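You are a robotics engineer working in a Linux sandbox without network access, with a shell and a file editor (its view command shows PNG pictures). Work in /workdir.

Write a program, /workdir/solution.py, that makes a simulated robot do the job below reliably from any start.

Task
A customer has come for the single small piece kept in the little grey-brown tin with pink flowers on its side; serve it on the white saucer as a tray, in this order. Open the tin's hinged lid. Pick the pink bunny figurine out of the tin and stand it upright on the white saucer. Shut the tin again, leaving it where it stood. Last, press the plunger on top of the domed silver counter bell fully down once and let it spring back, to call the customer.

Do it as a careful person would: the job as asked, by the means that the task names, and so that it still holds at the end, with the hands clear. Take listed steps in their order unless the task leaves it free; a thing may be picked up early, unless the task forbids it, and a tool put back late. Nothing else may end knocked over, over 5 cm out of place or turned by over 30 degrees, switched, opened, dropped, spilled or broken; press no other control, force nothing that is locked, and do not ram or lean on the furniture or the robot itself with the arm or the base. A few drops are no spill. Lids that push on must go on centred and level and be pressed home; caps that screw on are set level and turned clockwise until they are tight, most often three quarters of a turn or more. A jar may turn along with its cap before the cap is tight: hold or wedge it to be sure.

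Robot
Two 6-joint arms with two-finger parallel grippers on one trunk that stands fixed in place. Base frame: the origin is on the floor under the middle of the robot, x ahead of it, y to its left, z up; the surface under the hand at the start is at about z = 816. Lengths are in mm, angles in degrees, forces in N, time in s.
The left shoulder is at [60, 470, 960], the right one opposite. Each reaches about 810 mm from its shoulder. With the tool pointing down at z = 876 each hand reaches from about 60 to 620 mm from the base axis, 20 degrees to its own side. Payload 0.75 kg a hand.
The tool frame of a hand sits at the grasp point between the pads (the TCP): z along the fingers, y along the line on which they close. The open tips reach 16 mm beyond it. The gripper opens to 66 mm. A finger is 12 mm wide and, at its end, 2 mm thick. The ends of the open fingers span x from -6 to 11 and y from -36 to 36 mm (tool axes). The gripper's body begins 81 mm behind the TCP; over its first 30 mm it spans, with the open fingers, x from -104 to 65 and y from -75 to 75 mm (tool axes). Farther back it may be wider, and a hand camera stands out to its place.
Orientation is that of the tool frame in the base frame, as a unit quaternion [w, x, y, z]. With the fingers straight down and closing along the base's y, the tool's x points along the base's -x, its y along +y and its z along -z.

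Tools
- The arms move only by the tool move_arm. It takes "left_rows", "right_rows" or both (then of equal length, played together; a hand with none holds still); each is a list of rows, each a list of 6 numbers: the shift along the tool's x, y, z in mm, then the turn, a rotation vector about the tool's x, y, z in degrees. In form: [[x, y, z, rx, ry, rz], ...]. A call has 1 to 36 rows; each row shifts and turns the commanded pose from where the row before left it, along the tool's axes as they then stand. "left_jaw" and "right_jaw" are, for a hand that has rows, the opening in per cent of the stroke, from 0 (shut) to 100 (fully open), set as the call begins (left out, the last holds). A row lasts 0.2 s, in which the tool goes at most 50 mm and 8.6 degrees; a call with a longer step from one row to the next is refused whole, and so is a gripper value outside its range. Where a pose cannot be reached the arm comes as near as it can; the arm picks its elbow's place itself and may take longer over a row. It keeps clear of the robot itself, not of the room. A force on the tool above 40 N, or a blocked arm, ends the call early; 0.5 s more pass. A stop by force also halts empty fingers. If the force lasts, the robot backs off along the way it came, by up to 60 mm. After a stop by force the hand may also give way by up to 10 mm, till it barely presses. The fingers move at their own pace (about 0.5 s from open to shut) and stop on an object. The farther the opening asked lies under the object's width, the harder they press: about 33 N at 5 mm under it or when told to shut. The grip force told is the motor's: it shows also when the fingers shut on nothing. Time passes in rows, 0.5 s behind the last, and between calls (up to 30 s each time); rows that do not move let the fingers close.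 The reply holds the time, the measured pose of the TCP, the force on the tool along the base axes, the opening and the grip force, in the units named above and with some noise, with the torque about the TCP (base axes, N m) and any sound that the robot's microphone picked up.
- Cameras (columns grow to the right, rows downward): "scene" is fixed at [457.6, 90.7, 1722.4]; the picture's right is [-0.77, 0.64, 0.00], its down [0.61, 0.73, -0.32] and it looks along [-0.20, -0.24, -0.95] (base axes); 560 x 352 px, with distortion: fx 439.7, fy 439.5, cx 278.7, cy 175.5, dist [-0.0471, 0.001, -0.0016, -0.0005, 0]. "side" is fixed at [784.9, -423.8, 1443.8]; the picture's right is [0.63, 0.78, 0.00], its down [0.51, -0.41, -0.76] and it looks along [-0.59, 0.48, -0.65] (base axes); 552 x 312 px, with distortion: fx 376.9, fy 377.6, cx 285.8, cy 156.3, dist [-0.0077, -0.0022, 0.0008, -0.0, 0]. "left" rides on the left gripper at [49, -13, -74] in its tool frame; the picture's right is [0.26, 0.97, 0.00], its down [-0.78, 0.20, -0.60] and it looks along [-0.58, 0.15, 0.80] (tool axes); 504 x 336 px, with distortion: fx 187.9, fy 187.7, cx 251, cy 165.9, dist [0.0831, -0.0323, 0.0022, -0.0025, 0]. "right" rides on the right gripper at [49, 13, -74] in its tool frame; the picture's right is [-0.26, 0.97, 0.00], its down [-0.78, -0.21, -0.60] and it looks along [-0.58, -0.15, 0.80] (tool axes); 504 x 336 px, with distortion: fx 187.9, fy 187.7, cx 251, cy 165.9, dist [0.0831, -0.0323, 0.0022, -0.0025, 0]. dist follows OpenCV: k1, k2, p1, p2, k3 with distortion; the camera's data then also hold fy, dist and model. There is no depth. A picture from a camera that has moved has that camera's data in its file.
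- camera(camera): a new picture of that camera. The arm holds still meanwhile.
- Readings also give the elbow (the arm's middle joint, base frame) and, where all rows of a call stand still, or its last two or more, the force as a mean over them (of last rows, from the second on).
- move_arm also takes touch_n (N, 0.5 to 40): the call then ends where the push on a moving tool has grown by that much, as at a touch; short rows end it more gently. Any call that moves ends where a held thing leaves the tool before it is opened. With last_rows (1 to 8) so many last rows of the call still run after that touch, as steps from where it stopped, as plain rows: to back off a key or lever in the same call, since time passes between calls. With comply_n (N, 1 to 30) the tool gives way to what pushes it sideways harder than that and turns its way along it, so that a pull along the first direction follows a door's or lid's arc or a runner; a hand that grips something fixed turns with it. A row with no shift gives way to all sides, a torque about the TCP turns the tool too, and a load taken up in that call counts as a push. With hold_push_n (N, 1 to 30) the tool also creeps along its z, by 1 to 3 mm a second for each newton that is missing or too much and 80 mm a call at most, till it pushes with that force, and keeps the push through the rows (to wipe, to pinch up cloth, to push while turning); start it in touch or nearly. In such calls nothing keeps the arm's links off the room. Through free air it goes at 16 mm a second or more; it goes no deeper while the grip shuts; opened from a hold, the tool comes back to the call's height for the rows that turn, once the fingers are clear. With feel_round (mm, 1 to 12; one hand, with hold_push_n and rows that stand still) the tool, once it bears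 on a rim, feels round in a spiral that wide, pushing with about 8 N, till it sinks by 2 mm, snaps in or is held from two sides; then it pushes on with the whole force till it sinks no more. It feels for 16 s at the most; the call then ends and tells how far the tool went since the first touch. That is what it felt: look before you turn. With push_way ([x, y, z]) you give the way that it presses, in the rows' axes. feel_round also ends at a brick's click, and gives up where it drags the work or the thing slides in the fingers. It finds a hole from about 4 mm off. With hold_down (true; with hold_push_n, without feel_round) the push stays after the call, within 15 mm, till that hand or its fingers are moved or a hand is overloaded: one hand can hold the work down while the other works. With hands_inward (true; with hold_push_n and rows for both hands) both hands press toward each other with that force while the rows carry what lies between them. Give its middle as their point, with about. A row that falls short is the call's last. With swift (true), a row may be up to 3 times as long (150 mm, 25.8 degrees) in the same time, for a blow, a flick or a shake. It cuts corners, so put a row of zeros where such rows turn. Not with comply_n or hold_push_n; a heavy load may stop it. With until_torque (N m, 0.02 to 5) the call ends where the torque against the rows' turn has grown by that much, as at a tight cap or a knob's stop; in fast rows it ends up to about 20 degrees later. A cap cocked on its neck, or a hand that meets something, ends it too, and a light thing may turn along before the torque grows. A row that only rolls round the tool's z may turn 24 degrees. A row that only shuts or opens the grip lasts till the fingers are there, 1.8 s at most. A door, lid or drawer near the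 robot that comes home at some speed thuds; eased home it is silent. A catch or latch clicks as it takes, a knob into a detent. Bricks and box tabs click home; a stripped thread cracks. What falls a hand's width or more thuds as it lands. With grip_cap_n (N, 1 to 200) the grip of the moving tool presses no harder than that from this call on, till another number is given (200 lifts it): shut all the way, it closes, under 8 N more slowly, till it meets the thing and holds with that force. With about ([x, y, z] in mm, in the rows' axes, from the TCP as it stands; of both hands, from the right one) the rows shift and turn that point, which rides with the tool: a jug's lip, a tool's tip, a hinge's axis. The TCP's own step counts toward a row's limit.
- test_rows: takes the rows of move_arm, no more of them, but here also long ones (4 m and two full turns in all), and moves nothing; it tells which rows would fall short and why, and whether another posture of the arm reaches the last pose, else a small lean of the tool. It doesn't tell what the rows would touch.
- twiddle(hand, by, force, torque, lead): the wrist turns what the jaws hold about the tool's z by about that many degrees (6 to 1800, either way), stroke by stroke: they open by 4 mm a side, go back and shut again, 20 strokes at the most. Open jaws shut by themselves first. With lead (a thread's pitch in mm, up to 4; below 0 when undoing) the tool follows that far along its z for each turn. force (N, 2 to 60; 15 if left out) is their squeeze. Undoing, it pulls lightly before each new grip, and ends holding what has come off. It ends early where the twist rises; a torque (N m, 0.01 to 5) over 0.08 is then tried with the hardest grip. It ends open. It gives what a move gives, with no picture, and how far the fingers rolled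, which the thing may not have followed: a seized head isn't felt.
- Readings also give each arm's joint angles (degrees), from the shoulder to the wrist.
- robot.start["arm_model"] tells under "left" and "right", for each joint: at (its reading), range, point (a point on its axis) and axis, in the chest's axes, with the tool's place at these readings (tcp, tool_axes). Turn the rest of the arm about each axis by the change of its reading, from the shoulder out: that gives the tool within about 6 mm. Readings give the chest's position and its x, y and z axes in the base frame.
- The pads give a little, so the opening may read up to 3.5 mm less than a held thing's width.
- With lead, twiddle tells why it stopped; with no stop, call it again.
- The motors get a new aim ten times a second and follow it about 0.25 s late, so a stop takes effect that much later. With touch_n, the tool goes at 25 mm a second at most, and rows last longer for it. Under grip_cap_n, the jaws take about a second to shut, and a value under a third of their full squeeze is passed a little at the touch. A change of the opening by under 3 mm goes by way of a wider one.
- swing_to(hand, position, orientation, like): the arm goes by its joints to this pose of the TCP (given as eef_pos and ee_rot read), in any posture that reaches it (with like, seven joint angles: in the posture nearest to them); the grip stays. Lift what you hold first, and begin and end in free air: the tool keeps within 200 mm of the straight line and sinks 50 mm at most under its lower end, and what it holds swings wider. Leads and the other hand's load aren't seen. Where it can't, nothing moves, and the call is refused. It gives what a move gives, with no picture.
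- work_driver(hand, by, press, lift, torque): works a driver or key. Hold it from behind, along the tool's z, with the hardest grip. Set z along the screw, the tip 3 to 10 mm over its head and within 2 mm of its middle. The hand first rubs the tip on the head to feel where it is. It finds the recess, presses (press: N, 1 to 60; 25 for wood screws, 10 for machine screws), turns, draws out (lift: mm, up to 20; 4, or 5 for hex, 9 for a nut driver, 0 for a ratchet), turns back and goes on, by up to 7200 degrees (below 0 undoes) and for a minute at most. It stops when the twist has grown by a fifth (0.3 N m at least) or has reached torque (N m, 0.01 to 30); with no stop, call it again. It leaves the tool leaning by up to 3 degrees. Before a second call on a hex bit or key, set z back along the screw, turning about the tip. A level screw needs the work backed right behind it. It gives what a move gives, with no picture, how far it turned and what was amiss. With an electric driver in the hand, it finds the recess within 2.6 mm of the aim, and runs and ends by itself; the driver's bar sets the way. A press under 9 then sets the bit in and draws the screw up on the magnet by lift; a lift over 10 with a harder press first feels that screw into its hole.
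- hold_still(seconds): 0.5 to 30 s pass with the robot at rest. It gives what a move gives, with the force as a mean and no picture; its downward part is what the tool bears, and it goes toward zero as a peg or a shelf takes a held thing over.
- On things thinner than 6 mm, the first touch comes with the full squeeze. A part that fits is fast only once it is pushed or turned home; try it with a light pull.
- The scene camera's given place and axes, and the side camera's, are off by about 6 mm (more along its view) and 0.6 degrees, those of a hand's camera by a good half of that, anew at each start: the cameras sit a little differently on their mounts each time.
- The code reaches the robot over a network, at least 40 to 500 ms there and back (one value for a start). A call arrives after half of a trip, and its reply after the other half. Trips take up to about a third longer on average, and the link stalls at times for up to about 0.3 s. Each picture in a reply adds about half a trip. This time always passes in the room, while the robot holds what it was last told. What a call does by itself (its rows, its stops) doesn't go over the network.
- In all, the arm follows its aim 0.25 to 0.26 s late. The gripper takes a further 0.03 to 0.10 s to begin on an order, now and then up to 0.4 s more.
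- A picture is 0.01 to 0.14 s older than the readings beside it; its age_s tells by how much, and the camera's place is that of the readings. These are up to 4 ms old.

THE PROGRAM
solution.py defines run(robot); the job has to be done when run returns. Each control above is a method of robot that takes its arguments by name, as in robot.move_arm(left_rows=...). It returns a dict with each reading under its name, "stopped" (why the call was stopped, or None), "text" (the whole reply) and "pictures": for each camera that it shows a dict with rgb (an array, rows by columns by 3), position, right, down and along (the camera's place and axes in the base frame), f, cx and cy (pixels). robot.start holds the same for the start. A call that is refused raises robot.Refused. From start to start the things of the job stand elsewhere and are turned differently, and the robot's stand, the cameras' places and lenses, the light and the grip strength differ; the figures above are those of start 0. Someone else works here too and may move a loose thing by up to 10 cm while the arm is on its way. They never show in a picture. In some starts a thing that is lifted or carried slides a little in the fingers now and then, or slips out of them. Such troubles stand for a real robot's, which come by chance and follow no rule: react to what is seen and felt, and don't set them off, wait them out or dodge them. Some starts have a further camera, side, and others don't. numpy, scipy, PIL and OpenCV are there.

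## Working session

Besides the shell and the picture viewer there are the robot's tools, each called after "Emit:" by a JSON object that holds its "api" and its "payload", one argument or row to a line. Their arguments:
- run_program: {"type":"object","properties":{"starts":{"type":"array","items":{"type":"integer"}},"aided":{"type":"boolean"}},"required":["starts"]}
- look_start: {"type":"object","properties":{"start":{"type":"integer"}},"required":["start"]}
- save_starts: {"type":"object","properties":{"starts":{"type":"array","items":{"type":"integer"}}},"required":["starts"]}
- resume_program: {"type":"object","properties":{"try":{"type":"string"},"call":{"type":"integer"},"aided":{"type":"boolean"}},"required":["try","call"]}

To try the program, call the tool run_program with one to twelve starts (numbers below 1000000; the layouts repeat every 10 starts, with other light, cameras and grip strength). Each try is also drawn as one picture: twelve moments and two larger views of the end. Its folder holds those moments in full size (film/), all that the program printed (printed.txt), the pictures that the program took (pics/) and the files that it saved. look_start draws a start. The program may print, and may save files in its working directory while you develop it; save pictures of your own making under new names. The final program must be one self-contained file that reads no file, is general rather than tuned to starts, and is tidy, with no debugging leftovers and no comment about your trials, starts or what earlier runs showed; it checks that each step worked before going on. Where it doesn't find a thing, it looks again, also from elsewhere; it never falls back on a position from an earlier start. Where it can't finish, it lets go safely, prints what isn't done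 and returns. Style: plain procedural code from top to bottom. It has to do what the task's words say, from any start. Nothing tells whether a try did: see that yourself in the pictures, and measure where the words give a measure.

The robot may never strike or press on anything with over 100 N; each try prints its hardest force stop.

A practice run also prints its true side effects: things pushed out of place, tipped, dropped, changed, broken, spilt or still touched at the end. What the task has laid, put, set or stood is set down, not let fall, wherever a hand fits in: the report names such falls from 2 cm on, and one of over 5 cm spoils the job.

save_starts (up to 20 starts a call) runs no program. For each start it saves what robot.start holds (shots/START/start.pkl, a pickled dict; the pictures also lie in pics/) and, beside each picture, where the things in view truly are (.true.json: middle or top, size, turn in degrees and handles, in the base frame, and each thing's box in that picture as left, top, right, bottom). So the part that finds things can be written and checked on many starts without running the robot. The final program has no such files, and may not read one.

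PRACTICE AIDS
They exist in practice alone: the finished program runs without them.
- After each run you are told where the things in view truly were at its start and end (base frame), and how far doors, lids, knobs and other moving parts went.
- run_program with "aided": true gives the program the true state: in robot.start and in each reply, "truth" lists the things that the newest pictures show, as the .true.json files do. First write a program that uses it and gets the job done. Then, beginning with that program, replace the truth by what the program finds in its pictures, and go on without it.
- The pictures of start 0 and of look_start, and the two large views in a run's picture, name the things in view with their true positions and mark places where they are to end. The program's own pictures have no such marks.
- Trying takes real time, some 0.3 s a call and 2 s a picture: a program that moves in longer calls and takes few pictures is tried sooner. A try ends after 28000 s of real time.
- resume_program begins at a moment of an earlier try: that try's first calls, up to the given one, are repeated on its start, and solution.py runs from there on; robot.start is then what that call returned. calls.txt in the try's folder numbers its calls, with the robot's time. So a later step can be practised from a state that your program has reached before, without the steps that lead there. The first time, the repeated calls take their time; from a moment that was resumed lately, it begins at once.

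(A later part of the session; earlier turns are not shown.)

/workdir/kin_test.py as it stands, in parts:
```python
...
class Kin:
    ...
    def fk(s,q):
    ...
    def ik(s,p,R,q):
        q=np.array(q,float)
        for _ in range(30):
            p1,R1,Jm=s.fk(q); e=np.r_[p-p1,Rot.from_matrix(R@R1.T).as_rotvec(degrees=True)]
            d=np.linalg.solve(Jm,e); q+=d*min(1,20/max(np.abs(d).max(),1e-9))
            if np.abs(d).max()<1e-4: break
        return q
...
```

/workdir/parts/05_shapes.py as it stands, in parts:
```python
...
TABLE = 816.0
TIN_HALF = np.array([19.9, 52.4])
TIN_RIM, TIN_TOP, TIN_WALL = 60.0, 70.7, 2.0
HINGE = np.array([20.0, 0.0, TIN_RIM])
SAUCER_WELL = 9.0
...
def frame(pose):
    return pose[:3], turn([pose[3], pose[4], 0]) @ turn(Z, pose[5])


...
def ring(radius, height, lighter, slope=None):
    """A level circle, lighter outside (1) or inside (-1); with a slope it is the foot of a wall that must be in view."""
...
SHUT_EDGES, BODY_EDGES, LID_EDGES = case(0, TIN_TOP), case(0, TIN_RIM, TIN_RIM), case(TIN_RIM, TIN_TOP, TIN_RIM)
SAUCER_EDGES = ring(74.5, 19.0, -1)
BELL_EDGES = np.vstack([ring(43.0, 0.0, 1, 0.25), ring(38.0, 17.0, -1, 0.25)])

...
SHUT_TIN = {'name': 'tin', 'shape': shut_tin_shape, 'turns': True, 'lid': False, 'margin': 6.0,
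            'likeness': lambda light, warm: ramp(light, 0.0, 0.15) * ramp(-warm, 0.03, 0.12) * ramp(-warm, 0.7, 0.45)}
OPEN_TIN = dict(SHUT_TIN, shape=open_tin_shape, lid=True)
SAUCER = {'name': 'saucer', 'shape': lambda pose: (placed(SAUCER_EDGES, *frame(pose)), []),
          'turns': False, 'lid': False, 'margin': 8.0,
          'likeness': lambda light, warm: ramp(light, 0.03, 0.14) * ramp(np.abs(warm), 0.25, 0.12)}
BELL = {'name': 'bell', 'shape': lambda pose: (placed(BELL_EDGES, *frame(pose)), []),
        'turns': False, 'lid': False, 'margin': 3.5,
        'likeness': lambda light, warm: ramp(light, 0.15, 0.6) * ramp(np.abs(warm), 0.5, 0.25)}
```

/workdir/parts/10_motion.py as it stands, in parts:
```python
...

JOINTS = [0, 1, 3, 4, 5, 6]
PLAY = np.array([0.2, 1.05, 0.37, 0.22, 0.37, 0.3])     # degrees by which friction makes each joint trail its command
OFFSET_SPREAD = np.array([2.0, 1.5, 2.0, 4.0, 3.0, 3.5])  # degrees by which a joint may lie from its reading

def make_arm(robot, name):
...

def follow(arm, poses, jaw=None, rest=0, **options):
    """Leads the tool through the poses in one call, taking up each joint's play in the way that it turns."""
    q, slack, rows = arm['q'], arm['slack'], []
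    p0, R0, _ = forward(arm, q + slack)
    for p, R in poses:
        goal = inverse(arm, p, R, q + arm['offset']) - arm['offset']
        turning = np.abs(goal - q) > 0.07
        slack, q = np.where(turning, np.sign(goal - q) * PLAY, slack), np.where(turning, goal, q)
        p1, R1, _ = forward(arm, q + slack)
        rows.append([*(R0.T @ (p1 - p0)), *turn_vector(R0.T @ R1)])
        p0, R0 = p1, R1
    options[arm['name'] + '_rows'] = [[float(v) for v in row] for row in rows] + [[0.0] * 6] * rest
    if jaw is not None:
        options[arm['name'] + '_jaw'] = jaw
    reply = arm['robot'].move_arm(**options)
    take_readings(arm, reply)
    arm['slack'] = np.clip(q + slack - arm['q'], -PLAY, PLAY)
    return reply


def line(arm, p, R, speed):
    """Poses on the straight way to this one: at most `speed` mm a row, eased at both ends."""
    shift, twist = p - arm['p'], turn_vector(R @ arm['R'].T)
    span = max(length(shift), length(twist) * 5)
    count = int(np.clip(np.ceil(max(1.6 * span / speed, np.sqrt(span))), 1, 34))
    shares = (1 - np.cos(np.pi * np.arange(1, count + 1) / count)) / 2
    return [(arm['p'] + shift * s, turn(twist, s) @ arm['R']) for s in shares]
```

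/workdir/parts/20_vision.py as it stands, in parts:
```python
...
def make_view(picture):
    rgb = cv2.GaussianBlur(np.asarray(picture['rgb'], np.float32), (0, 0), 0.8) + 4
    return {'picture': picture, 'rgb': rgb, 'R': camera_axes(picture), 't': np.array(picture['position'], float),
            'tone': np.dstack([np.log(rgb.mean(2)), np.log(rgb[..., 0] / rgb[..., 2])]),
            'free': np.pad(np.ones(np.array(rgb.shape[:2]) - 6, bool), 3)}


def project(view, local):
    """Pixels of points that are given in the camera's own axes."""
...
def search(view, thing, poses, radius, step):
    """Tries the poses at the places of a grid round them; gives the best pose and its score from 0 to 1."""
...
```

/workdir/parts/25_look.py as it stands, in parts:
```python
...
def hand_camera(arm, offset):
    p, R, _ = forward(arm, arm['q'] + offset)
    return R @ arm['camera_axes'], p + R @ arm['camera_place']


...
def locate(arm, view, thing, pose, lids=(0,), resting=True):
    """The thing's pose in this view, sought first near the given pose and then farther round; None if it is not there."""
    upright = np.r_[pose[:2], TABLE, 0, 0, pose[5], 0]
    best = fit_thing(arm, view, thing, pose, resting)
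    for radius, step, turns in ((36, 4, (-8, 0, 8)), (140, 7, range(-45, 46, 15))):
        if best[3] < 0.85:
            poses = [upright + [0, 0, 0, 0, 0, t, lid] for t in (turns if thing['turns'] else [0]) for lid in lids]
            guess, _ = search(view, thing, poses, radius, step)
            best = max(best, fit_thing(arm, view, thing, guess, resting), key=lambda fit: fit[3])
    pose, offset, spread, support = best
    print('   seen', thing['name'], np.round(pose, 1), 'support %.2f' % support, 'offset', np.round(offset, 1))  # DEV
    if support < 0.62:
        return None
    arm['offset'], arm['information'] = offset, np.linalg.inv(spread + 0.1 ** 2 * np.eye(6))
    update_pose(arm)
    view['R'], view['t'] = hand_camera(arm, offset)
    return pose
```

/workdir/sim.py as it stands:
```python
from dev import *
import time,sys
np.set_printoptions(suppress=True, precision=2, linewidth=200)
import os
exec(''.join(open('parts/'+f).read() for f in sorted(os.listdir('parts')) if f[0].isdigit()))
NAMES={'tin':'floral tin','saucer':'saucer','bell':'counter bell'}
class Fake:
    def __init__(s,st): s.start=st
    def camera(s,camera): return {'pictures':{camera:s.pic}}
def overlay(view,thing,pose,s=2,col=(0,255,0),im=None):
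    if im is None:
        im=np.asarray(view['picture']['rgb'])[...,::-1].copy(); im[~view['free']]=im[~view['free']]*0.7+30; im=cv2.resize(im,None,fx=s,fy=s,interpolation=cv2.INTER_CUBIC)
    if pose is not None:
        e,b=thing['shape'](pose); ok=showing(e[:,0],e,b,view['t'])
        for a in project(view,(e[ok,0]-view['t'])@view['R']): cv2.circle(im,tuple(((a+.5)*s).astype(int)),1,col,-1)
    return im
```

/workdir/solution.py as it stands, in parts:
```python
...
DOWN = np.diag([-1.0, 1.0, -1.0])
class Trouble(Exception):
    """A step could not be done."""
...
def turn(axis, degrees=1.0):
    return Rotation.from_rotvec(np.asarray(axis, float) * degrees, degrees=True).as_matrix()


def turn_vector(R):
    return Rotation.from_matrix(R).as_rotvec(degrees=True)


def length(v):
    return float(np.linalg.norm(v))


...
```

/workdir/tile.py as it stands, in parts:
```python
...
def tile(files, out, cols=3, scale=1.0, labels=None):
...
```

```bash
cd /workdir; python3 - <<'EOF'
s=open('parts/05_shapes.py').read()
s=s.replace("ring(74.5, 19.0, -1)","ring(75.2, 19.0, -1)").replace("ring(43.0, 0.0, 1, 0.25), ring(38.0, 17.0, -1, 0.25)","ring(43.7, 0.0, 1, 0.25), ring(37.5, 15.8, -1, 0.25)")
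open('parts/05_shapes.py','w').write(s)
s=open('parts/25_look.py').read()
s=s.replace("""    for radius, step, turns in ((36, 4, (-8, 0, 8)), (140, 7, range(-45, 46, 15))):
        if best[3] < 0.85:""","""    for enough, radius, step, turns in ((0.97, 36, 4, (-8, 0, 8)), (0.75, 140, 6, range(-45, 46, 15))):
        if best[3] < enough:""")
open('parts/25_look.py','w').write(s)
s=open('parts/10_motion.py').read()
s=s[:s.index("def line(")]
s=s.replace("""    options[arm['name'] + '_rows'] = [[float(v) for v in row] for row in rows] + [[0.0] * 6] * rest
""","""    options[arm['name'] + '_rows'] = [[float(v) for v in row] for row in rows] + [[0.0] * 6] * rest
""").replace("""        options[arm['name'] + '_jaw'] = jaw
""","""        options[arm['name'] + '_jaw'] = float(np.clip(gap / 0.66, 0, 100))
""").replace("jaw=None, rest=0","gap=None, rest=1").replace("if jaw is not None","if gap is not None")
s+='''def wrist(p, R):
    return p - HAND_LENGTH * R[:, 2]


def reaches(arm, p, R, spare=0.0):
    return length(wrist(p, R) - arm['points'][1]) < ARM_LENGTH - spare


def line(arm, p, R, speed):
    """Poses that take the wrist straight to its place for this pose, at most `speed` mm a row and eased at both ends."""
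    start, twist = wrist(arm['p'], arm['R']), turn_vector(R @ arm['R'].T)
    span = max(length(p - arm['p']), length(twist) * 6)
    count = int(max(1, np.ceil(1.6 * span / speed), np.ceil(np.sqrt(span) * 0.8)))
    poses = []
    for share in (1 - np.cos(np.pi * np.arange(1, count + 1) / count)) / 2:
        turned = turn(twist, share) @ arm['R']
        poses.append((start + share * (wrist(p, R) - start) + HAND_LENGTH * turned[:, 2], turned))
    return poses


def lead(arm, poses, gap=None, **options):
    """Follows any number of poses; gives up if the arm meets something hard."""
    for first in range(0, max(1, len(poses)), 34):
        reply = follow(arm, poses[first:first + 34], gap, **options)
        if reply['stopped']:
            raise Trouble(f"the {arm['name']} arm was stopped: {reply['stopped']}")
    return reply


def go(arm, p, R, speed=32, within=None, gap=None):
    """Moves to a pose, and corrects till the tool is within so many mm of it."""
    lead(arm, line(arm, p, R, speed), gap)
    for _ in range(5):
        if within is None or length(arm['p'] - p) < within:
            break
        lead(arm, line(arm, p, R, speed))


def set_gap(arm, gap, **options):
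    return lead(arm, [], gap, rest=4, **options)


def leaned(arm, point, R, held=np.zeros(3), spare=8.0):
    """The pose that puts the tool's point `held` at this point, leaning from R no more than the reach asks."""
    axis = np.cross(point - arm['points'][1], Z)
    for lean in range(0, 62, 2):
        tilted = turn(axis / length(axis), lean) @ R
        if reaches(arm, point - tilted @ held, tilted, spare):
            return point - tilted @ held, tilted
    raise Trouble(f"the {arm['name']} arm does not reach {np.round(point)}")

'''
s=s.replace("JOINTS = [0, 1, 3, 4, 5, 6]\n","JOINTS = [0, 1, 3, 4, 5, 6]\nHAND_LENGTH, ARM_LENGTH = 200.0, 598.0                  # from the wrist to the grasp point, and to the shoulder at most\n")
open('parts/10_motion.py','w').write(s)
EOF
cat > parts/30_steps.py <<'EOF'

# ---------------------------------------------------------------- the steps of the job

TIP_FRONT = np.array([10.0, 0.0, 16.0])     # points of the fingers, midway between them, in the tool's axes
TIP_MIDDLE = np.array([3.0, 0.0, 16.0])
FINGER_BACK = np.array([-4.5, 0.0, 9.0])


def pitched(degrees):
    """The fingers closing along y and pointing so far from straight down toward x."""
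    return turn(Y, -degrees) @ DOWN


def on_thing(pose, point, R, held):
    """The tool's pose that has axes R and its point `held` at `point`, both given in the thing's axes."""
    origin, axes = frame(pose)
    return origin + axes @ (point - R @ held), axes @ R


def round_hinge(point, degrees):
    return HINGE + turn(Y, degrees) @ (point - HINGE)


def survey(view, thing):
    turns = range(-90, 90, 15) if thing['turns'] else [0]
    pose, _ = search(view, thing, [np.array([450, 0, TABLE, 0, 0, t, 0.0]) for t in turns], 460, thing['margin'] * 1.2)
    return search(view, thing, [pose + [0, 0, 0, 0, 0, t, 0] for t in (range(-12, 13, 4) if thing['turns'] else [0])], 10, 2)


def park(arm):
    if arm['p'][2] < TABLE + 170:
        go(arm, *leaned(arm, np.r_[arm['p'][:2], TABLE + 190], arm['R']))
    go(arm, np.array([270, 480 * arm['side'], TABLE + 240]), DOWN, gap=66)


def look(arm, thing, pose, **options):
    pose = locate(arm, hand_view(arm), thing, pose, **options)
    if pose is None:
        raise Trouble('lost ' + thing['name'])
    return pose


def view_from(arm, pose, height, pitch, distance):
    go(arm, *leaned(arm, pose[:3] + height * Z, turn(Z, pose[5]) @ pitched(pitch), np.array([10, 0, distance])), gap=66)


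def pinch_pose(arm, tin, lean, lid=0.0, back=0.0):
    R = turn(X, -lean * arm['side']) @ turn(Z, -90 * arm['side']) @ DOWN
    point = np.array([0, 25 * arm['side'], TIN_RIM + 4 + back]) - back * 0.5 * R[:, 2]
    return on_thing(tin, round_hinge(point, lid), turn(Y, lid) @ R, TIP_FRONT)


def crack_lid(arm, tin, lean=40, angle=42):
    for back in (60, 18):
        go(arm, *pinch_pose(arm, tin, lean, back=back), gap=66)
        tin = look(arm, SHUT_TIN, tin)
    go(arm, *pinch_pose(arm, tin, lean), speed=6, within=1.5)
    look(arm, SHUT_TIN, tin)
    go(arm, *pinch_pose(arm, tin, lean), speed=6, within=1.2)
    set_gap(arm, 0, grip_cap_n=12)
    print('pinch gap', arm['gap'])
    lead(arm, [pinch_pose(arm, tin, lean, a) for a in np.linspace(0, 12, 9)[1:]])
    hand_view(arm)
    lead(arm, [pinch_pose(arm, tin, lean, a) for a in np.linspace(12, angle, 16)[1:]])
    hand_view(arm)
    set_gap(arm, 58)
    go(arm, *pinch_pose(arm, tin, lean, angle, 25), speed=10)
    return np.r_[tin[:6], angle]


def push_pose(tin, lid, clear=0.0):
    return on_thing(tin, round_hinge(np.array([-TIN_HALF[0], 0, TIN_RIM]), lid) + clear * np.array([-0.85, 0, 0.3]), pitched(45), FINGER_BACK)


def push_lid_open(arm, tin):
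    go(arm, *push_pose(tin, tin[6], 45), gap=46)
    tin = look(arm, OPEN_TIN, tin, lids=(0, 15, 30, 45))
    go(arm, *push_pose(tin, tin[6], 8), speed=8, within=2)
    lead(arm, [push_pose(tin, a) for a in np.linspace(tin[6], 96, 24)])
    go(arm, *push_pose(tin, 96, 35), speed=10)
    return np.r_[tin[:6], 94]


def grasp_pose(tin, pitch, up=0.0):
    return on_thing(tin, np.array([2, 0, 40 + up]), pitched(pitch), TIP_MIDDLE)

EOF
cat > parts/dev.py <<'EOF'

import pickle
np.set_printoptions(suppress=True, precision=1, linewidth=200)
class Logged:
    def __init__(s, robot):
        s.robot = robot; s.start = robot.start; s.Refused = robot.Refused; s.T = {}; s.n = 0; s.views = []
    def camera(s, camera):
        r = s.robot.camera(camera=camera); s.n += 1
        for t in r.get('truth', []): s.T[t['name']] = t
        t = s.T; f = lambda k: [t[k].get(x) for x in ('centre', 'yaw', 'tilt')] if k in t else None
        print(s.n, 'PIC', camera, *(('lid', t.get('floral tin lid', {}).get('now'), 'tin', f('floral tin'), 'bunny', f('pink bunny figurine')) if t else ()))
        return r
    def move_arm(s, **k):
        r = s.robot.move_arm(**k); s.n += 1; h = 'left' if 'left_rows' in k else 'right'
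        extra = [l for l in r['text'].split('\n') if not any(l.startswith(x) for x in ('time', 'left_', 'right_', 'chest', 'left joints', 'right joints'))]
        print(s.n, h[0], 't%.0f' % r['time'], len(k[h+'_rows']), np.array(r[h+'_eef_pos']), 'F', np.array(r[h+'_ft_force']).round(), 'gap', r[h+'_finger_gap'], r[h+'_gripper_force'], r['stopped'] or '', extra or '')
        return r
    def __getattr__(s, k): return getattr(s.robot, k)
_hand_view = hand_view
VIEWS = []
def hand_view(arm):
    v = _hand_view(arm); VIEWS.append({'n': arm['robot'].n, 'arm': {k: np.copy(x) if isinstance(x, np.ndarray) else x for k, x in arm.items() if k != 'robot'}, 'picture': v['picture'], 'free': v['free'], 'truth': dict(arm['robot'].T), 'fits': []}); return v
_locate = locate
def locate(arm, view, thing, pose, **k):
    p = _locate(arm, view, thing, pose, **k); VIEWS[-1]['fits'].append((thing['name'], thing['lid'], pose, p, view['R'], view['t'], k)); return p
_run = run
def run(robot):
    try: _run(Logged(robot))
    finally: pickle.dump(VIEWS, open('views.pkl', 'wb'))
EOF
cat > parts/t1.py <<'EOF'

def run(robot):
    left, right = make_arm(robot, 'left'), make_arm(robot, 'right')
    park(left); park(right)
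    view = make_view(robot.camera(camera='scene')['pictures']['scene'])
    tin, saucer, bell = (survey(view, t)[0] for t in (SHUT_TIN, SAUCER, BELL))
    print(tin, saucer, bell)
    arm = right
    view_from(arm, tin, 35, 25, 130); tin = look(arm, SHUT_TIN, tin)
    tin = crack_lid(arm, tin)
    view_from(arm, tin, 45, 35, 130); tin = look(arm, OPEN_TIN, tin, lids=(0, 15, 30, 45))
    tin = push_lid_open(arm, tin)
    view_from(arm, tin, 45, 20, 120); tin = look(arm, OPEN_TIN, tin, lids=(70, 85, 100))
    go(arm, *grasp_pose(tin, 20, 40), gap=54); tin = look(arm, OPEN_TIN, tin, lids=(70, 85, 100))
    go(arm, *grasp_pose(tin, 20, 25), speed=6, within=1.5); tin = look(arm, OPEN_TIN, tin, lids=(70, 85, 100))
    go(arm, *grasp_pose(tin, 20, 0), speed=5, within=1.5); hand_view(arm)
    set_gap(arm, 0, grip_cap_n=20); hand_view(arm)
    for up in (15, 40, 70):
        go(arm, *grasp_pose(tin, 20, up), speed=5); hand_view(arm)
    R = arm['R']
    p = np.r_[saucer[:2], TABLE + SAUCER_WELL + 36] - R @ TIP_MIDDLE
    go(arm, p + 60 * Z, R, speed=15); saucer = look(arm, SAUCER, saucer)
    p = np.r_[saucer[:2], saucer[2] + SAUCER_WELL + 36] - R @ TIP_MIDDLE
    go(arm, p + 10 * Z, R, speed=8, within=1.5); hand_view(arm)
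    go(arm, p - 1 * Z, R, speed=3); hand_view(arm)
    set_gap(arm, 55); hand_view(arm)
    go(arm, p + 40 * Z, R, speed=8); hand_view(arm)
    for yaw, pitch, d in ((0, 20, 80), (0, 50, 70), (60, 50, 70), (100, 50, 70)):
        go(arm, *leaned(arm, saucer[:3] + 35 * Z, turn(Z, yaw) @ pitched(pitch), np.array([10, 0, d])), gap=66); look(arm, SAUCER, saucer)
    park(arm)
    robot.camera(camera='scene')
EOF
cat > mk.sh <<'EOF'
#!/bin/bash
cd /workdir; cat parts/[0-9]*.py $1 parts/dev.py > solution.py; python3 -m py_compile solution.py
EOF
chmod +x mk.sh; ./mk.sh parts/t1.py
cat > show.py <<'EOF'
from sim import *
# show.py run_dir [numbers] : overlays of the logged hand views
d=glob.glob('runs/'+sys.argv[1]+'*')[0]; V=pickle.load(open(d+'/views.pkl','rb')); sel=sys.argv[2] if len(sys.argv)>2 else '0-9999'
want=set()
for r in sel.split(','): a,b=(r.split('-')*2)[:2]; want|=set(range(int(a),int(b)+1))
sc=float(sys.argv[3]) if len(sys.argv)>3 else 1; cols=int(sys.argv[4]) if len(sys.argv)>4 else 4
ims=[];L=[]
for v in V:
    if v['n'] in want:
        im=cv2.resize(np.asarray(v['picture']['rgb'])[...,::-1],None,fx=sc,fy=sc,interpolation=cv2.INTER_CUBIC)
        for name,lid,g,p,R,t,k in v['fits']:
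            th={'tin':OPEN_TIN if lid else SHUT_TIN,'saucer':SAUCER,'bell':BELL}.get(name) or globals()[name.upper()]
            overlay(dict(picture=v['picture'],R=R,t=t),th,g if p is None else p,sc,(0,0,255) if p is None else (0,255,0),im)
        ims.append(im[:int(250*sc),int(50*sc):int(450*sc)]); L.append(str(v['n']))
tile(ims,'viz/a.png',cols,1,L)
EOF
```

```text
(no output)
```

Emit:
{"api": "run_program", "payload": {
  "starts": [0],
  "aided": true
}}

```text
start 0: the program ran to its end; ended at 152 s after 70 calls; force stops 0; side effects: none; picture: runs/009_start0/film.png
truly, at the start (base frame, mm): floral tin lid middle [420.0, -50.0, 884.0], turned to -0.0 degrees (shut 0.0, open 100.0); saucer middle [326.0, -228.0, 826.0], turned 171.0 degrees; bell plunger middle [380.0, 120.0, 873.0], slid to -0.0 (shut 0.0, open 6.0); counter bell middle [380.0, 120.0, 839.0], turned -90.0 degrees; floral tin middle [419.0, -50.0, 846.0], turned -90.0 degrees; rubber price stamp middle [540.0, -190.0, 855.0], turned -90.0 degrees; pad of price tickets middle [555.0, -300.0, 821.0], turned -90.0 degrees; ink pad middle [544.0, -445.0, 823.0], turned -90.0 degrees; tag drawer middle [397.0, 42.0, 706.0], slid to 0.0 (shut 0.0, open 340.0); piggy bank middle [618.0, 104.0, 874.0], turned -70.0 degrees; dip dish middle [580.0, -70.0, 831.0], turned -90.0 degrees; ball of wrapping paper middle [680.0, -184.0, 830.0]; ink pad lid middle [616.0, -445.0, 819.0], turned to 180.0 degrees (shut 0.0, open 180.0)
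truly, at the end (base frame, mm): floral tin lid middle [449.0, -53.0, 894.0], turned to 98.8 degrees (shut 0.0, open 100.0); pink bunny figurine middle [323.0, -229.0, 850.0], turned -91.0 degrees; saucer middle [326.0, -228.0, 826.0], turned 171.0 degrees; bell plunger middle [380.0, 120.0, 873.0], slid to -0.0 (shut 0.0, open 6.0); rubber price stamp middle [540.0, -190.0, 855.0], turned -90.0 degrees; floral tin middle [419.0, -53.0, 846.0], turned -90.0 degrees; pad of price tickets middle [555.0, -300.0, 821.0], turned -90.0 degrees; ink pad middle [544.0, -445.0, 823.0], turned -90.0 degrees; dip dish middle [580.0, -70.0, 831.0], turned -90.0 degrees; ink pad lid middle [616.0, -445.0, 819.0], turned to 180.0 degrees (shut 0.0, open 180.0); ball of wrapping paper middle [680.0, -184.0, 830.0]; sponge middle [560.0, -570.0, 832.0]; cloth drawer middle [397.0, -562.0, 706.0], slid to 0.0 (shut 0.0, open 340.0); counter bell middle [380.0, 120.0, 839.0], turned -90.0 degrees
truly, parts that move: floral tin lid turns from 0 (shut) to 100 (open) degrees: -0 at the start, -0 to 98.8 on the way, 98.8 at the end; bell plunger slides from 0 (shut) to 6 (open) mm: -0 at the start, -0 to -0 on the way, -0 at the end; tag drawer slides from 0 (shut) to 340 (open) mm: 0 at the start, 0 to 0 on the way, 0 at the end; ink pad lid turns from 0 (shut) to 180 (open) degrees: 180 at the start, 180 to 180 on the way, 180 at the end; cloth drawer slides from 0 (shut) to 340 (open) mm: 0 at the start, 0 to 0 on the way, 0 at the end
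 -227.3  887.2] F [-5. -6.  0.] gap 31.8 17.8  
53 PIC right lid 98.8 tin [[419.0, -53.0, 846.0], -90.0, 0] bunny [[322.0, -228.0, 863.0], -91.0, 1]
54 r t127 7 [ 325.2 -227.4  874.8] F [-1.  0.  5.] gap 31.8 17.9  
55 PIC right lid 98.8 tin [[419.0, -53.0, 846.0], -90.0, 0] bunny [[323.0, -228.0, 851.0], -91.0, 1]
56 r t130 4 [ 325.1 -227.6  874.6] F [ 1. -0. -2.] gap 55.0 0.1  
57 PIC right lid 98.8 tin [[419.0, -53.0, 846.0], -90.0, 0] bunny [[323.0, -229.0, 850.0], -91.0, 0]
58 r t133 10 [ 324.6 -227.2  919.2] F [  0.   0. -10.] gap 55.0 0.0  
59 PIC right lid 98.8 tin [[419.0, -53.0, 846.0], -90.0, 0] bunny [[323.0, -229.0, 850.0], -91.0, 0]
60 r t136 5 [ 308.5 -227.5  931.8] F [ 9. 10. -4.] gap 65.7 0.1  
61 PIC right lid 98.8 tin [[419.0, -53.0, 846.0], -90.0, 0] bunny [[323.0, -229.0, 850.0], -91.0, 0]
   seen saucer [ 325.7 -226.7  815.9   -0.1    0.1    0.     0. ] support 1.00 offset [-0.4 -0.5  0.5  1.4 -0.9 -1. ]
62 r t140 12 [ 280.7 -223.6  906.6] F [3. 0. 6.] gap 65.7 0.1  
63 PIC right lid 98.8 tin [[419.0, -53.0, 846.0], -90.0, 0] bunny [[323.0, -229.0, 850.0], -91.0, 0]
   seen saucer [ 326.9 -228.4  816.    -0.3    0.2    0.     0. ] support 0.89 offset [-0.3 -0.5  0.4  1.3 -0.8 -0.6]
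64 r t144 20 [ 308.4 -239.1  907.8] F [ 7. 10. -8.] gap 65.7 0.0  ['right hand out of reach, approached as far as the arm can: row 13 (row 13: joint 4, 6 at its end (1 is at the shoulder); short by 4.0 mm and 5.0 degrees)']
65 PIC right lid 98.8 tin [[419.0, -53.0, 846.0], -90.0, 0] bunny [[323.0, -229.0, 850.0], -91.0, 0]
   seen saucer [ 327.6 -228.2  816.2   -0.1   -0.    -0.     0. ] support 0.88 offset [-0.3 -0.5  0.5  1.3 -0.8 -0.6]
66 r t146 19 [ 308.1 -236.8  909. ] F [ 0. -1. -8.] gap 65.7 0.2  ['right hand out of reach, approached as far as the arm can: row 4 (row 4: joint 4, 6 at its end (1 is at the shoulder); short by 2.0 mm and 3.0 degrees)']
67 PIC right lid 98.8 tin [[419.0, -53.0, 846.0], -90.0, 0] bunny [[323.0, -229.0, 850.0], -91.0, 0]
   seen saucer [ 327.3 -228.3  816.2   -0.1    0.    -0.     0. ] support 0.87 offset [-0.3 -0.5  0.5  1.3 -0.8 -0.5]
68 r t150 9 [ 305.8 -242.5 1010.9] F [  2.   2. -10.] gap 65.7 0.1  
69 r t152 21 [ 309.  -271.1 1018.9] F [ 4.  2. -8.] gap 65.7 0.1  ['right hand out of reach, approached as far as the arm can: row 5 (row 5: joint 4, 6 at its end (1 is at the shoulder); short by 11.0 mm and 4.0 degrees)']
70 PIC scene lid 98.8 tin [[419.0, -53.0, 846.0], -90.0, 0] bunny [[323.0, -229.0, 850.0], -91.0, 0]
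```

```bash
cd /workdir; cut -c1-140 runs/009_start0/printed.txt | head -70; python3 show.py 009 0-47
```

```text
1 l t5 22 [ 268.4  481.7 1055.6] F [ 9. -1.  7.] gap 66.2 0.1  
2 r t9 14 [ 269.5 -481.1 1056.1] F [9. 0. 6.] gap 65.8 0.1  
3 PIC scene lid -0.0 tin None bunny None
[412.  -55.6 816.    0.    0.    4.    0. ] [ 324.  -235.2  816.     0.     0.     0.     0. ] [372.3 114.4 816.    0.    0.    0.    0. ]
4 r t23 24 [364.6 -59.4 963.6] F [ -8. -15.  -4.] gap 65.8 0.0  
5 PIC right lid -0.0 tin [[419.0, -50.0, 846.0], -90.0, 0] bunny None
   seen tin [420.8 -50.7 816.   -0.   -0.   -0.8   0. ] support 1.00 offset [-0.4 -0.3 -0.1  1.2 -0.   0.2]
6 r t30 28 [415.6 -96.5 968.7] F [-9. -5.  0.] gap 65.8 0.1  
7 PIC right lid -0.0 tin [[419.0, -50.0, 846.0], -90.0, 0] bunny None
   seen tin [421.3 -44.2 816.3  -0.2  -0.   -0.3   0. ] support 0.94 offset [-0.4 -0.2 -0.   1.1 -0.3  0. ]
8 r t33 7 [418.9 -77.2 913.7] F [ 1. -0.  6.] gap 65.8 0.1  
9 PIC right lid -0.0 tin [[419.0, -50.0, 846.0], -90.0, 0] bunny None
   seen tin [422.4 -46.  816.3   0.2   0.1   0.4   0. ] support 0.93 offset [-0.3 -0.3  0.3  1.  -0.9 -1. ]
10 r t36 6 [417.5 -75.4 888.2] F [0. 0. 6.] gap 65.8 0.0  
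11 r t38 4 [419.3 -73.3 889.5] F [ 9.  5. -6.] gap 65.8 0.1  
12 r t39 4 [418.1 -73.2 895.3] F [ 8.  6. -6.] gap 65.8 0.1  
13 PIC right lid -0.0 tin [[419.0, -50.0, 846.0], -90.0, 0] bunny None
   seen tin [421.7 -46.9 816.2   0.2   0.    0.6   0. ] support 0.91 offset [-0.3 -0.3  0.4  0.9 -1.  -1. ]
14 r t42 3 [418.1 -74.5 895.9] F [ 9.  8. -5.] gap 65.8 0.0  
15 r t43 3 [420.  -72.8 898.2] F [-6. -6.  3.] gap 65.8 0.0  
16 r t44 3 [418.9 -72.3 896.6] F [-9. -6.  2.] gap 65.8 0.0  
17 r t48 4 [418.8 -71.7 896.8] F [-6. -6.  3.] gap 39.7 9.7  
pinch gap 39.7
18 r t51 9 [424.6 -74.2 900. ] F [-14.  -8.   2.] gap 39.7 9.6  
19 PIC right lid 12.1 tin [[421.0, -52.0, 846.0], -90.0, 1] bunny [[421.0, -52.0, 848.0], -91.0, 1]
20 r t55 16 [440.7 -76.  903.5] F [-21. -10.   1.] gap 39.7 9.5  
21 PIC right lid 42.8 tin [[422.0, -53.0, 846.0], -90.0, 0] bunny [[422.0, -53.0, 848.0], -91.0, 0]
22 r t58 4 [440.8 -76.1 903.2] F [7. 4. 1.] gap 57.7 0.1  
23 r t60 7 [463.9 -85.5 926.7] F [-25. -11.  -1.] gap 57.7 0.0  
24 r t67 30 [357.7 -48.9 973.7] F [ 2.  2. -7.] gap 65.6 0.1  
25 PIC right lid 39.5 tin [[422.0, -53.0, 846.0], -90.0, 0] bunny [[422.0, -53.0, 847.0], -91.0, 0]
   seen tin [422.1 -51.9 815.8  -0.1  -0.5   0.8  41.4] support 0.87 offset [-0.3 -0.7  1.   1.2 -1.4 -1. ]
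26 r t71 8 [366.4 -48.9 922.3] F [1. 2. 6.] gap 46.5 0.0  
27 PIC right lid 39.5 tin [[422.0, -53.0, 846.0], -90.0, 0] bunny [[422.0, -53.0, 847.0], -91.0, 0]
   seen tin [422.3 -52.1 815.5  -0.1  -0.2   0.8  40.9] support 0.95 offset [-0.3 -0.8  1.   1.2 -1.4 -0.9]
28 r t74 8 [397.6 -51.1 904. ] F [ -7. -13.   2.] gap 46.5 0.0  
29 r t76 3 [397.7 -51.2 904.5] F [ 0.  0. -9.] gap 46.5 0.1  
30 r t78 3 [398.6 -51.8 909.6] F [ 1.  3. -8.] gap 46.5 0.1  
31 r t84 25 [438.4 -51.  919.5] F [ -9. -13.   2.] gap 46.5 0.1  
32 r t86 6 [408.9 -51.6 928.5] F [ 7. 12. -5.] gap 46.5 0.1  
33 r t89 11 [391.8 -52.6 975.8] F [-11. -16.  -5.] gap 66.2 0.0  
34 PIC right lid 97.5 tin [[422.0, -53.0, 846.0], -90.0, 0] bunny [[423.0, -53.0, 847.0], -91.0, 0]
   seen tin [422.7 -51.6 815.8   0.1  -0.3   0.6 101.4] support 0.90 offset [-0.3 -0.8  1.   1.2 -1.3 -0.9]
35 r t92 8 [423.7 -50.5 909.8] F [2. 4. 5.] gap 54.4 0.1  
36 PIC right lid 97.5 tin [[422.0, -53.0, 846.0], -90.0, 0] bunny [[423.0, -53.0, 847.0], -91.0, 0]
   seen tin [421.9 -52.8 816.2   0.1  -0.3   0.7 104.8] support 0.97 offset [-0.3 -0.7  1.   1.3 -1.1 -1. ]
37 r t95 5 [421.8 -52.9 896.4] F [4. 4. 5.] gap 54.4 0.1  
38 PIC right lid 97.5 tin [[422.0, -53.0, 846.0], -90.0, 0] bunny [[423.0, -53.0, 847.0], -91.0, 0]
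   seen tin [421.  -53.4 816.1   0.1  -0.4   0.6 104.3] support 0.96 offset [-0.3 -0.7  1.1  1.4 -1.  -1. ]
39 r t99 9 [422.4 -51.6 872.1] F [2. 3. 6.] gap 54.4 0.1  
40 PIC right lid 97.6 tin [[422.0, -53.0, 846.0], -90.0, 0] bunny [[422.0, -53.0, 847.0], -91.0, 0]
41 r t102 4 [422.1 -51.6 871.1] F [5. 6. 8.] gap 31.8 17.5  
42 PIC right lid 98.7 tin [[421.0, -53.0, 846.0], -90.0, 0] bunny [[421.0, -52.0, 847.0], -91.0, 0]
43 r t105 7 [419.4 -53.8 882.2] F [-1. -1. -8.] gap 31.8 18.2  
44 PIC right lid 98.8 tin [[419.0, -53.0, 846.0], -90.0, 0] bunny [[418.0, -54.0, 859.0], -91.0, 1]
45 r t108 11 [420.1 -52.7 910.3] F [ 5.  5. -7.] gap 31.8 17.9  
46 PIC right lid 98.8 tin [[419.0, -53.0, 846.0], -90.0, 0] bunny [[419.0, -53.0, 886.0], -91.0, 1]
47 r t112 12 [420.5 -53.3 942.8] F [-1. -0. -8.] gap 31.8 17.8  
48 PIC right lid 98.8 tin [[419.0, -53.0, 846.0], -90.0, 0] bunny [[419.0, -54.0, 919.0], -91.0, 1]
49 r t118 23 [ 324.4 -233.2  945.5] F [ 7. 12. -1.] gap 31.8 18.1  
50 PIC right lid 98.8 tin [[419.0, -53.0, 846.0], -90.0, 0] bunny [[323.0, -233.0, 921.0], -91.0, 1]
   seen saucer [ 325.1 -227.3  815.6   -0.     0.     0.     0. ] support 0.89 offset [-0.4 -0.5  0.6  1.4 -0.9 -1. ]
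51 r t122 13 [ 324.1 -226.6  889.5] F [2. 0. 6.] gap 31.8 18.0  
52 r t124 3 [ 324.1 -227.3  887.2] F [-5. -6.  0.] gap 31.8 17.8  
53 PIC right lid 98.8 tin [[419.0, -53.0, 846.0], -90.0, 0] bunny [[322.0, -228.0, 863.0], -91.0, 1]
54 r t127 7 [ 325.2 -227.4  874.8] F [-1.  0.  5.] gap 31.8 17.9  
55 PIC right lid 98.8 tin [[419.0, -53.0, 846.0], -90.0, 0] bunny [[323.0, -228.0, 851.0], -91.0, 1]
56 r t130 4 [ 325.1 -227.6  874.6] F [ 1. -0. -2.] gap 55.0 0.1  
57 PIC right lid 98.8 tin [[419.0, -53.0, 846.0], -90.0, 0] bunny [[323.0, -229.0, 850.0], -91.0, 0]
58 r t133 10 [ 324.6 -227.2  919.2] F [  0.   0. -10.] gap 55.0 0.0  
```

View /workdir/viz/a.png

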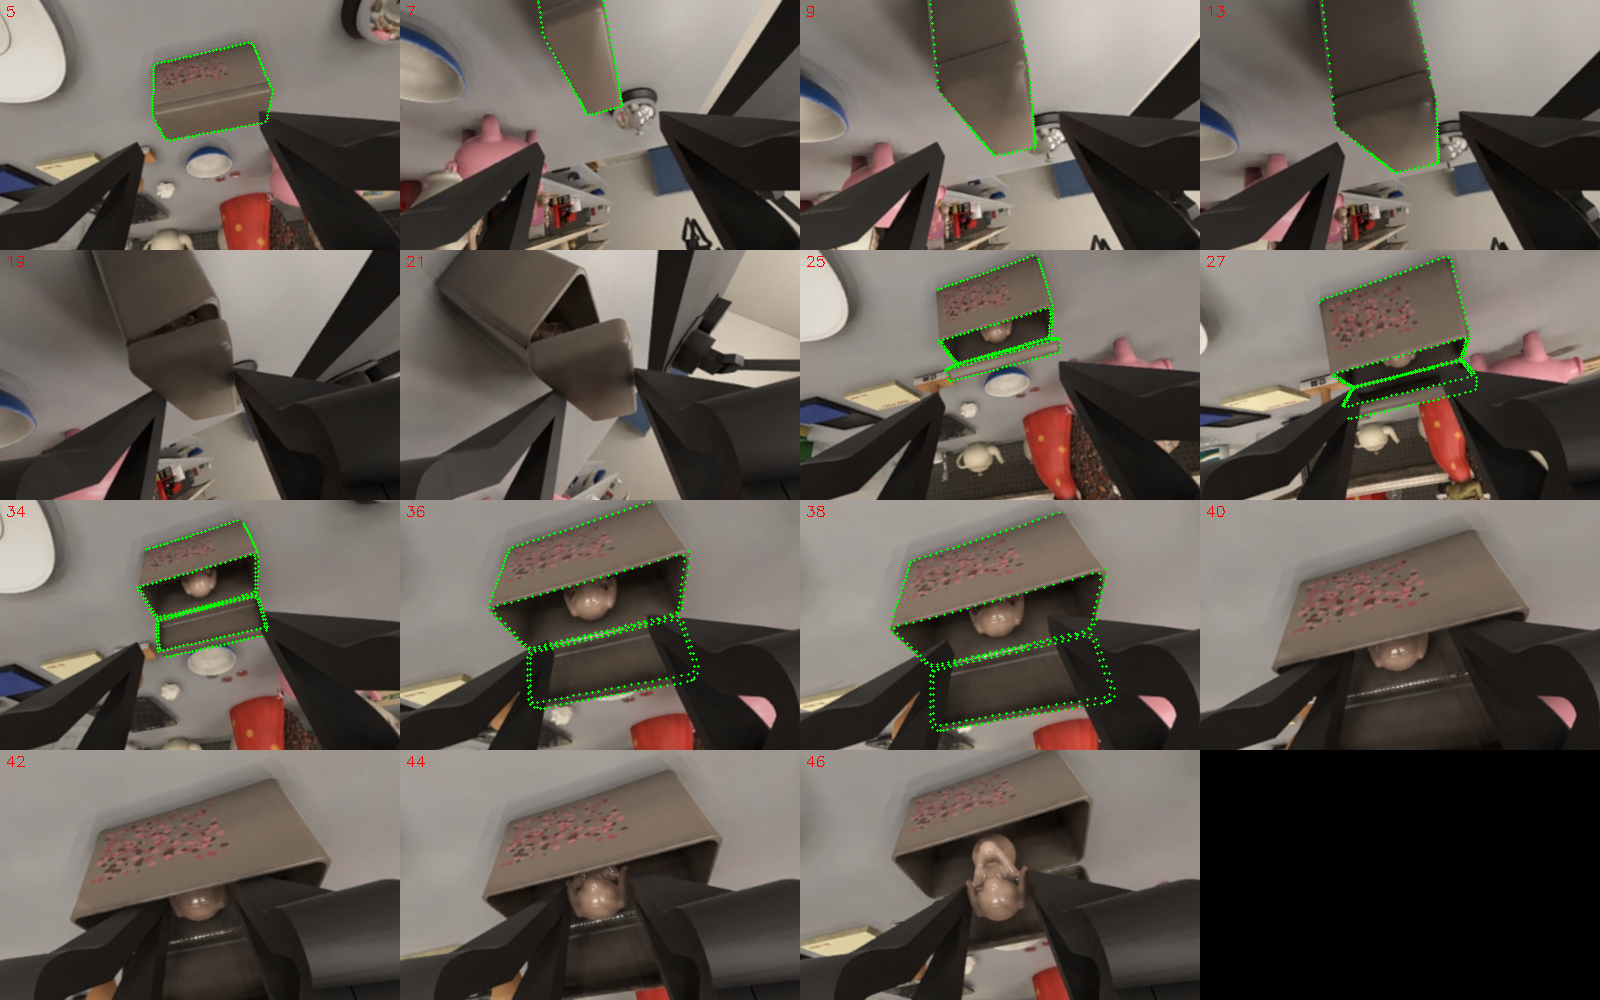

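```bash
cd /workdir; cat > z4.py <<'EOF'
from sim import *
V=pickle.load(open('runs/009_start0/views.pkl','rb')); ims=[];L=[]
for v in V:
    if v['n'] in (48,50,55,57,59,61,63,65):
        a=v['arm']; R,t=hand_camera(a,a['offset']); c=np.array(v['truth']['pink bunny figurine']['centre'])
        u=project(v,(c-t)@R); x,y=np.clip(u.astype(int)-[50,55],0,[400,220])
        ims.append(cv2.resize(np.asarray(v['picture']['rgb'])[y:y+110,x:x+100,::-1],None,fx=4,fy=4,interpolation=cv2.INTER_CUBIC)); L.append(str(v['n']))
print(v['truth']['pink bunny figurine'],v['truth']['saucer'])
tile(ims,'viz/a.png',4,1,L)
EOF
python3 z4.py
```

```text
{'name': 'pink bunny figurine', 'centre': [323.0, -229.0, 850.0], 'size': [35.0, 32.0, 55.0], 'yaw': -91.0, 'tilt': 0, 'foot_top_z': [822.0, 877.0]} {'name': 'saucer', 'centre': [326.0, -228.0, 826.0], 'size': [150.0, 148.0, 20.0], 'yaw': 171.0, 'tilt': 0, 'foot_top_z': [816.0, 836.0]}
```

View /workdir/viz/a.png

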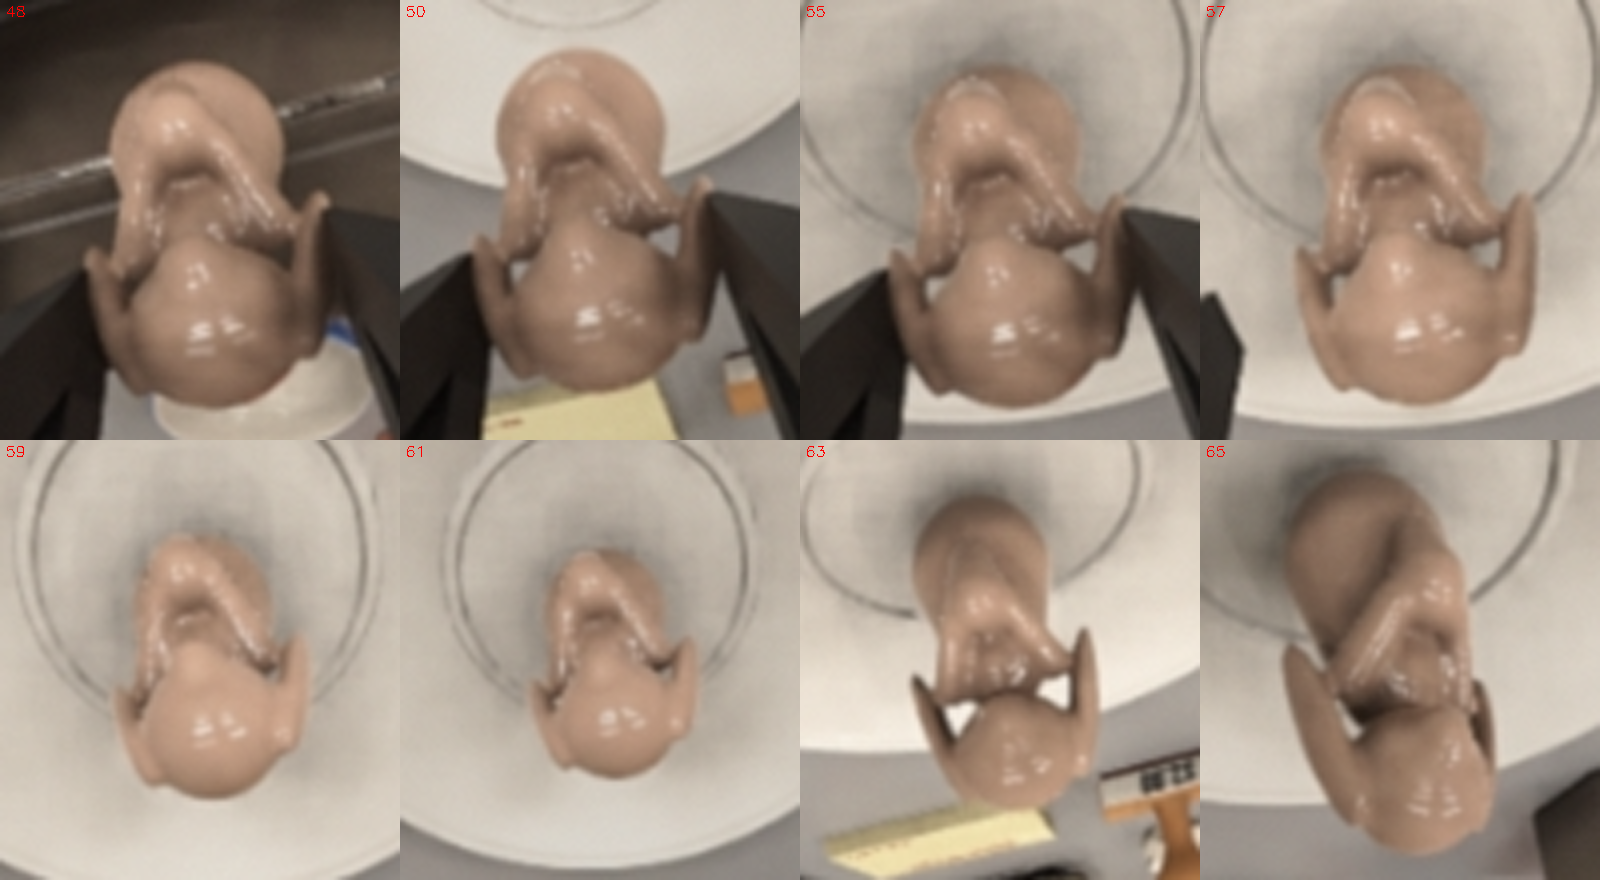

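```bash
cd /workdir; cat > an3.py <<'EOF'
from dev import *
from kin_test import Kin,J
np.set_printoptions(suppress=True, precision=3, linewidth=200)
for s in (1,4,13):
    st,log=pickle.load(open(f'runs/007_start{s}/log.pkl','rb'))
    for h in ('right','left'):
        k=Kin(st,h); E=[];T=[]
        for hh,tag,qc,r in log:
            if hh!=h: continue
            q=k.ik(np.array(r[h+'_eef_pos']),q2R(r[h+'_ee_rot']),np.array(r[h+'_joint angles'])[J]); Jm=k.fk(q)[2]
            tau=np.degrees(Jm[:3]).T@np.array(r[h+'_ft_force'])/1000+Jm[3:].T@np.array(r[h+'_moment'])
            E.append(qc-q);T.append(tau)
        E=np.array(E);T=np.array(T); o=[]
        for j in range(6):
            a,b=np.polyfit(T[:,j],E[:,j],1); o.append(f"J{j+1} k {a:.2f} b {b:.2f} res {np.std(E[:,j]-a*T[:,j]-b):.2f}/{np.std(E[:,j]):.2f} tau[{np.percentile(T[:,j],3):.2f},{np.percentile(T[:,j],97):.2f}]")
        print(s,h,'\n  '+'\n  '.join(o))
EOF
python3 an3.py
```

```text
1 right 
  J1 k -0.06 b 0.16 res 0.12/0.12 tau[-0.91,1.00]
  J2 k -0.28 b -0.12 res 0.54/0.64 tau[-2.57,1.83]
  J3 k -0.04 b -0.05 res 0.18/0.20 tau[-4.13,5.08]
  J4 k -0.19 b -0.24 res 0.17/0.18 tau[-0.33,0.28]
  J5 k -0.05 b 0.09 res 0.22/0.23 tau[-2.62,2.83]
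  J6 k -1.89 b 0.13 res 0.25/0.26 tau[-0.07,0.10]
1 left 
  J1 k -0.06 b 0.06 res 0.12/0.12 tau[-0.82,0.77]
  J2 k -0.22 b -0.10 res 0.42/0.48 tau[-2.26,1.53]
  J3 k -0.05 b -0.04 res 0.19/0.22 tau[-3.90,4.30]
  J4 k -0.29 b 0.07 res 0.20/0.20 tau[-0.28,0.31]
  J5 k -0.04 b 0.07 res 0.18/0.19 tau[-2.27,2.46]
  J6 k -2.01 b -0.03 res 0.25/0.27 tau[-0.06,0.10]
4 right 
  J1 k -0.06 b 0.23 res 0.14/0.14 tau[-0.80,0.85]
  J2 k -0.23 b -0.21 res 0.52/0.56 tau[-2.18,1.38]
  J3 k -0.05 b -0.05 res 0.14/0.19 tau[-4.16,4.62]
  J4 k -0.17 b -0.43 res 0.18/0.18 tau[-0.27,0.33]
  J5 k -0.02 b 0.14 res 0.21/0.21 tau[-2.63,2.56]
  J6 k -1.37 b 0.29 res 0.25/0.26 tau[-0.09,0.10]
4 left 
  J1 k -0.05 b 0.23 res 0.13/0.13 tau[-0.77,0.76]
  J2 k -0.30 b 0.14 res 0.46/0.58 tau[-2.10,2.05]
  J3 k -0.03 b -0.18 res 0.14/0.16 tau[-3.66,4.45]
  J4 k -0.05 b -0.41 res 0.19/0.19 tau[-0.27,0.27]
  J5 k -0.04 b 0.20 res 0.23/0.23 tau[-2.14,2.66]
  J6 k -0.11 b 0.20 res 0.19/0.19 tau[-0.11,0.09]
13 right 
  J1 k -0.06 b 0.15 res 0.11/0.11 tau[-0.85,0.89]
  J2 k -0.25 b -0.19 res 0.42/0.51 tau[-2.01,2.03]
  J3 k -0.04 b 0.05 res 0.16/0.19 tau[-3.70,5.08]
  J4 k -0.28 b -0.21 res 0.19/0.20 tau[-0.36,0.29]
  J5 k -0.06 b 0.00 res 0.21/0.23 tau[-2.23,2.93]
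  J6 k -0.73 b 0.09 res 0.22/0.22 tau[-0.07,0.07]
13 left 
  J1 k -0.07 b 0.23 res 0.12/0.13 tau[-0.86,0.85]
  J2 k -0.29 b -0.19 res 0.49/0.60 tau[-2.16,1.73]
  J3 k -0.05 b -0.03 res 0.16/0.20 tau[-4.35,5.18]
  J4 k -0.11 b -0.43 res 0.22/0.22 tau[-0.24,0.28]
  J5 k -0.05 b 0.10 res 0.21/0.22 tau[-2.86,2.96]
  J6 k -0.32 b 0.21 res 0.23/0.23 tau[-0.07,0.08]
```

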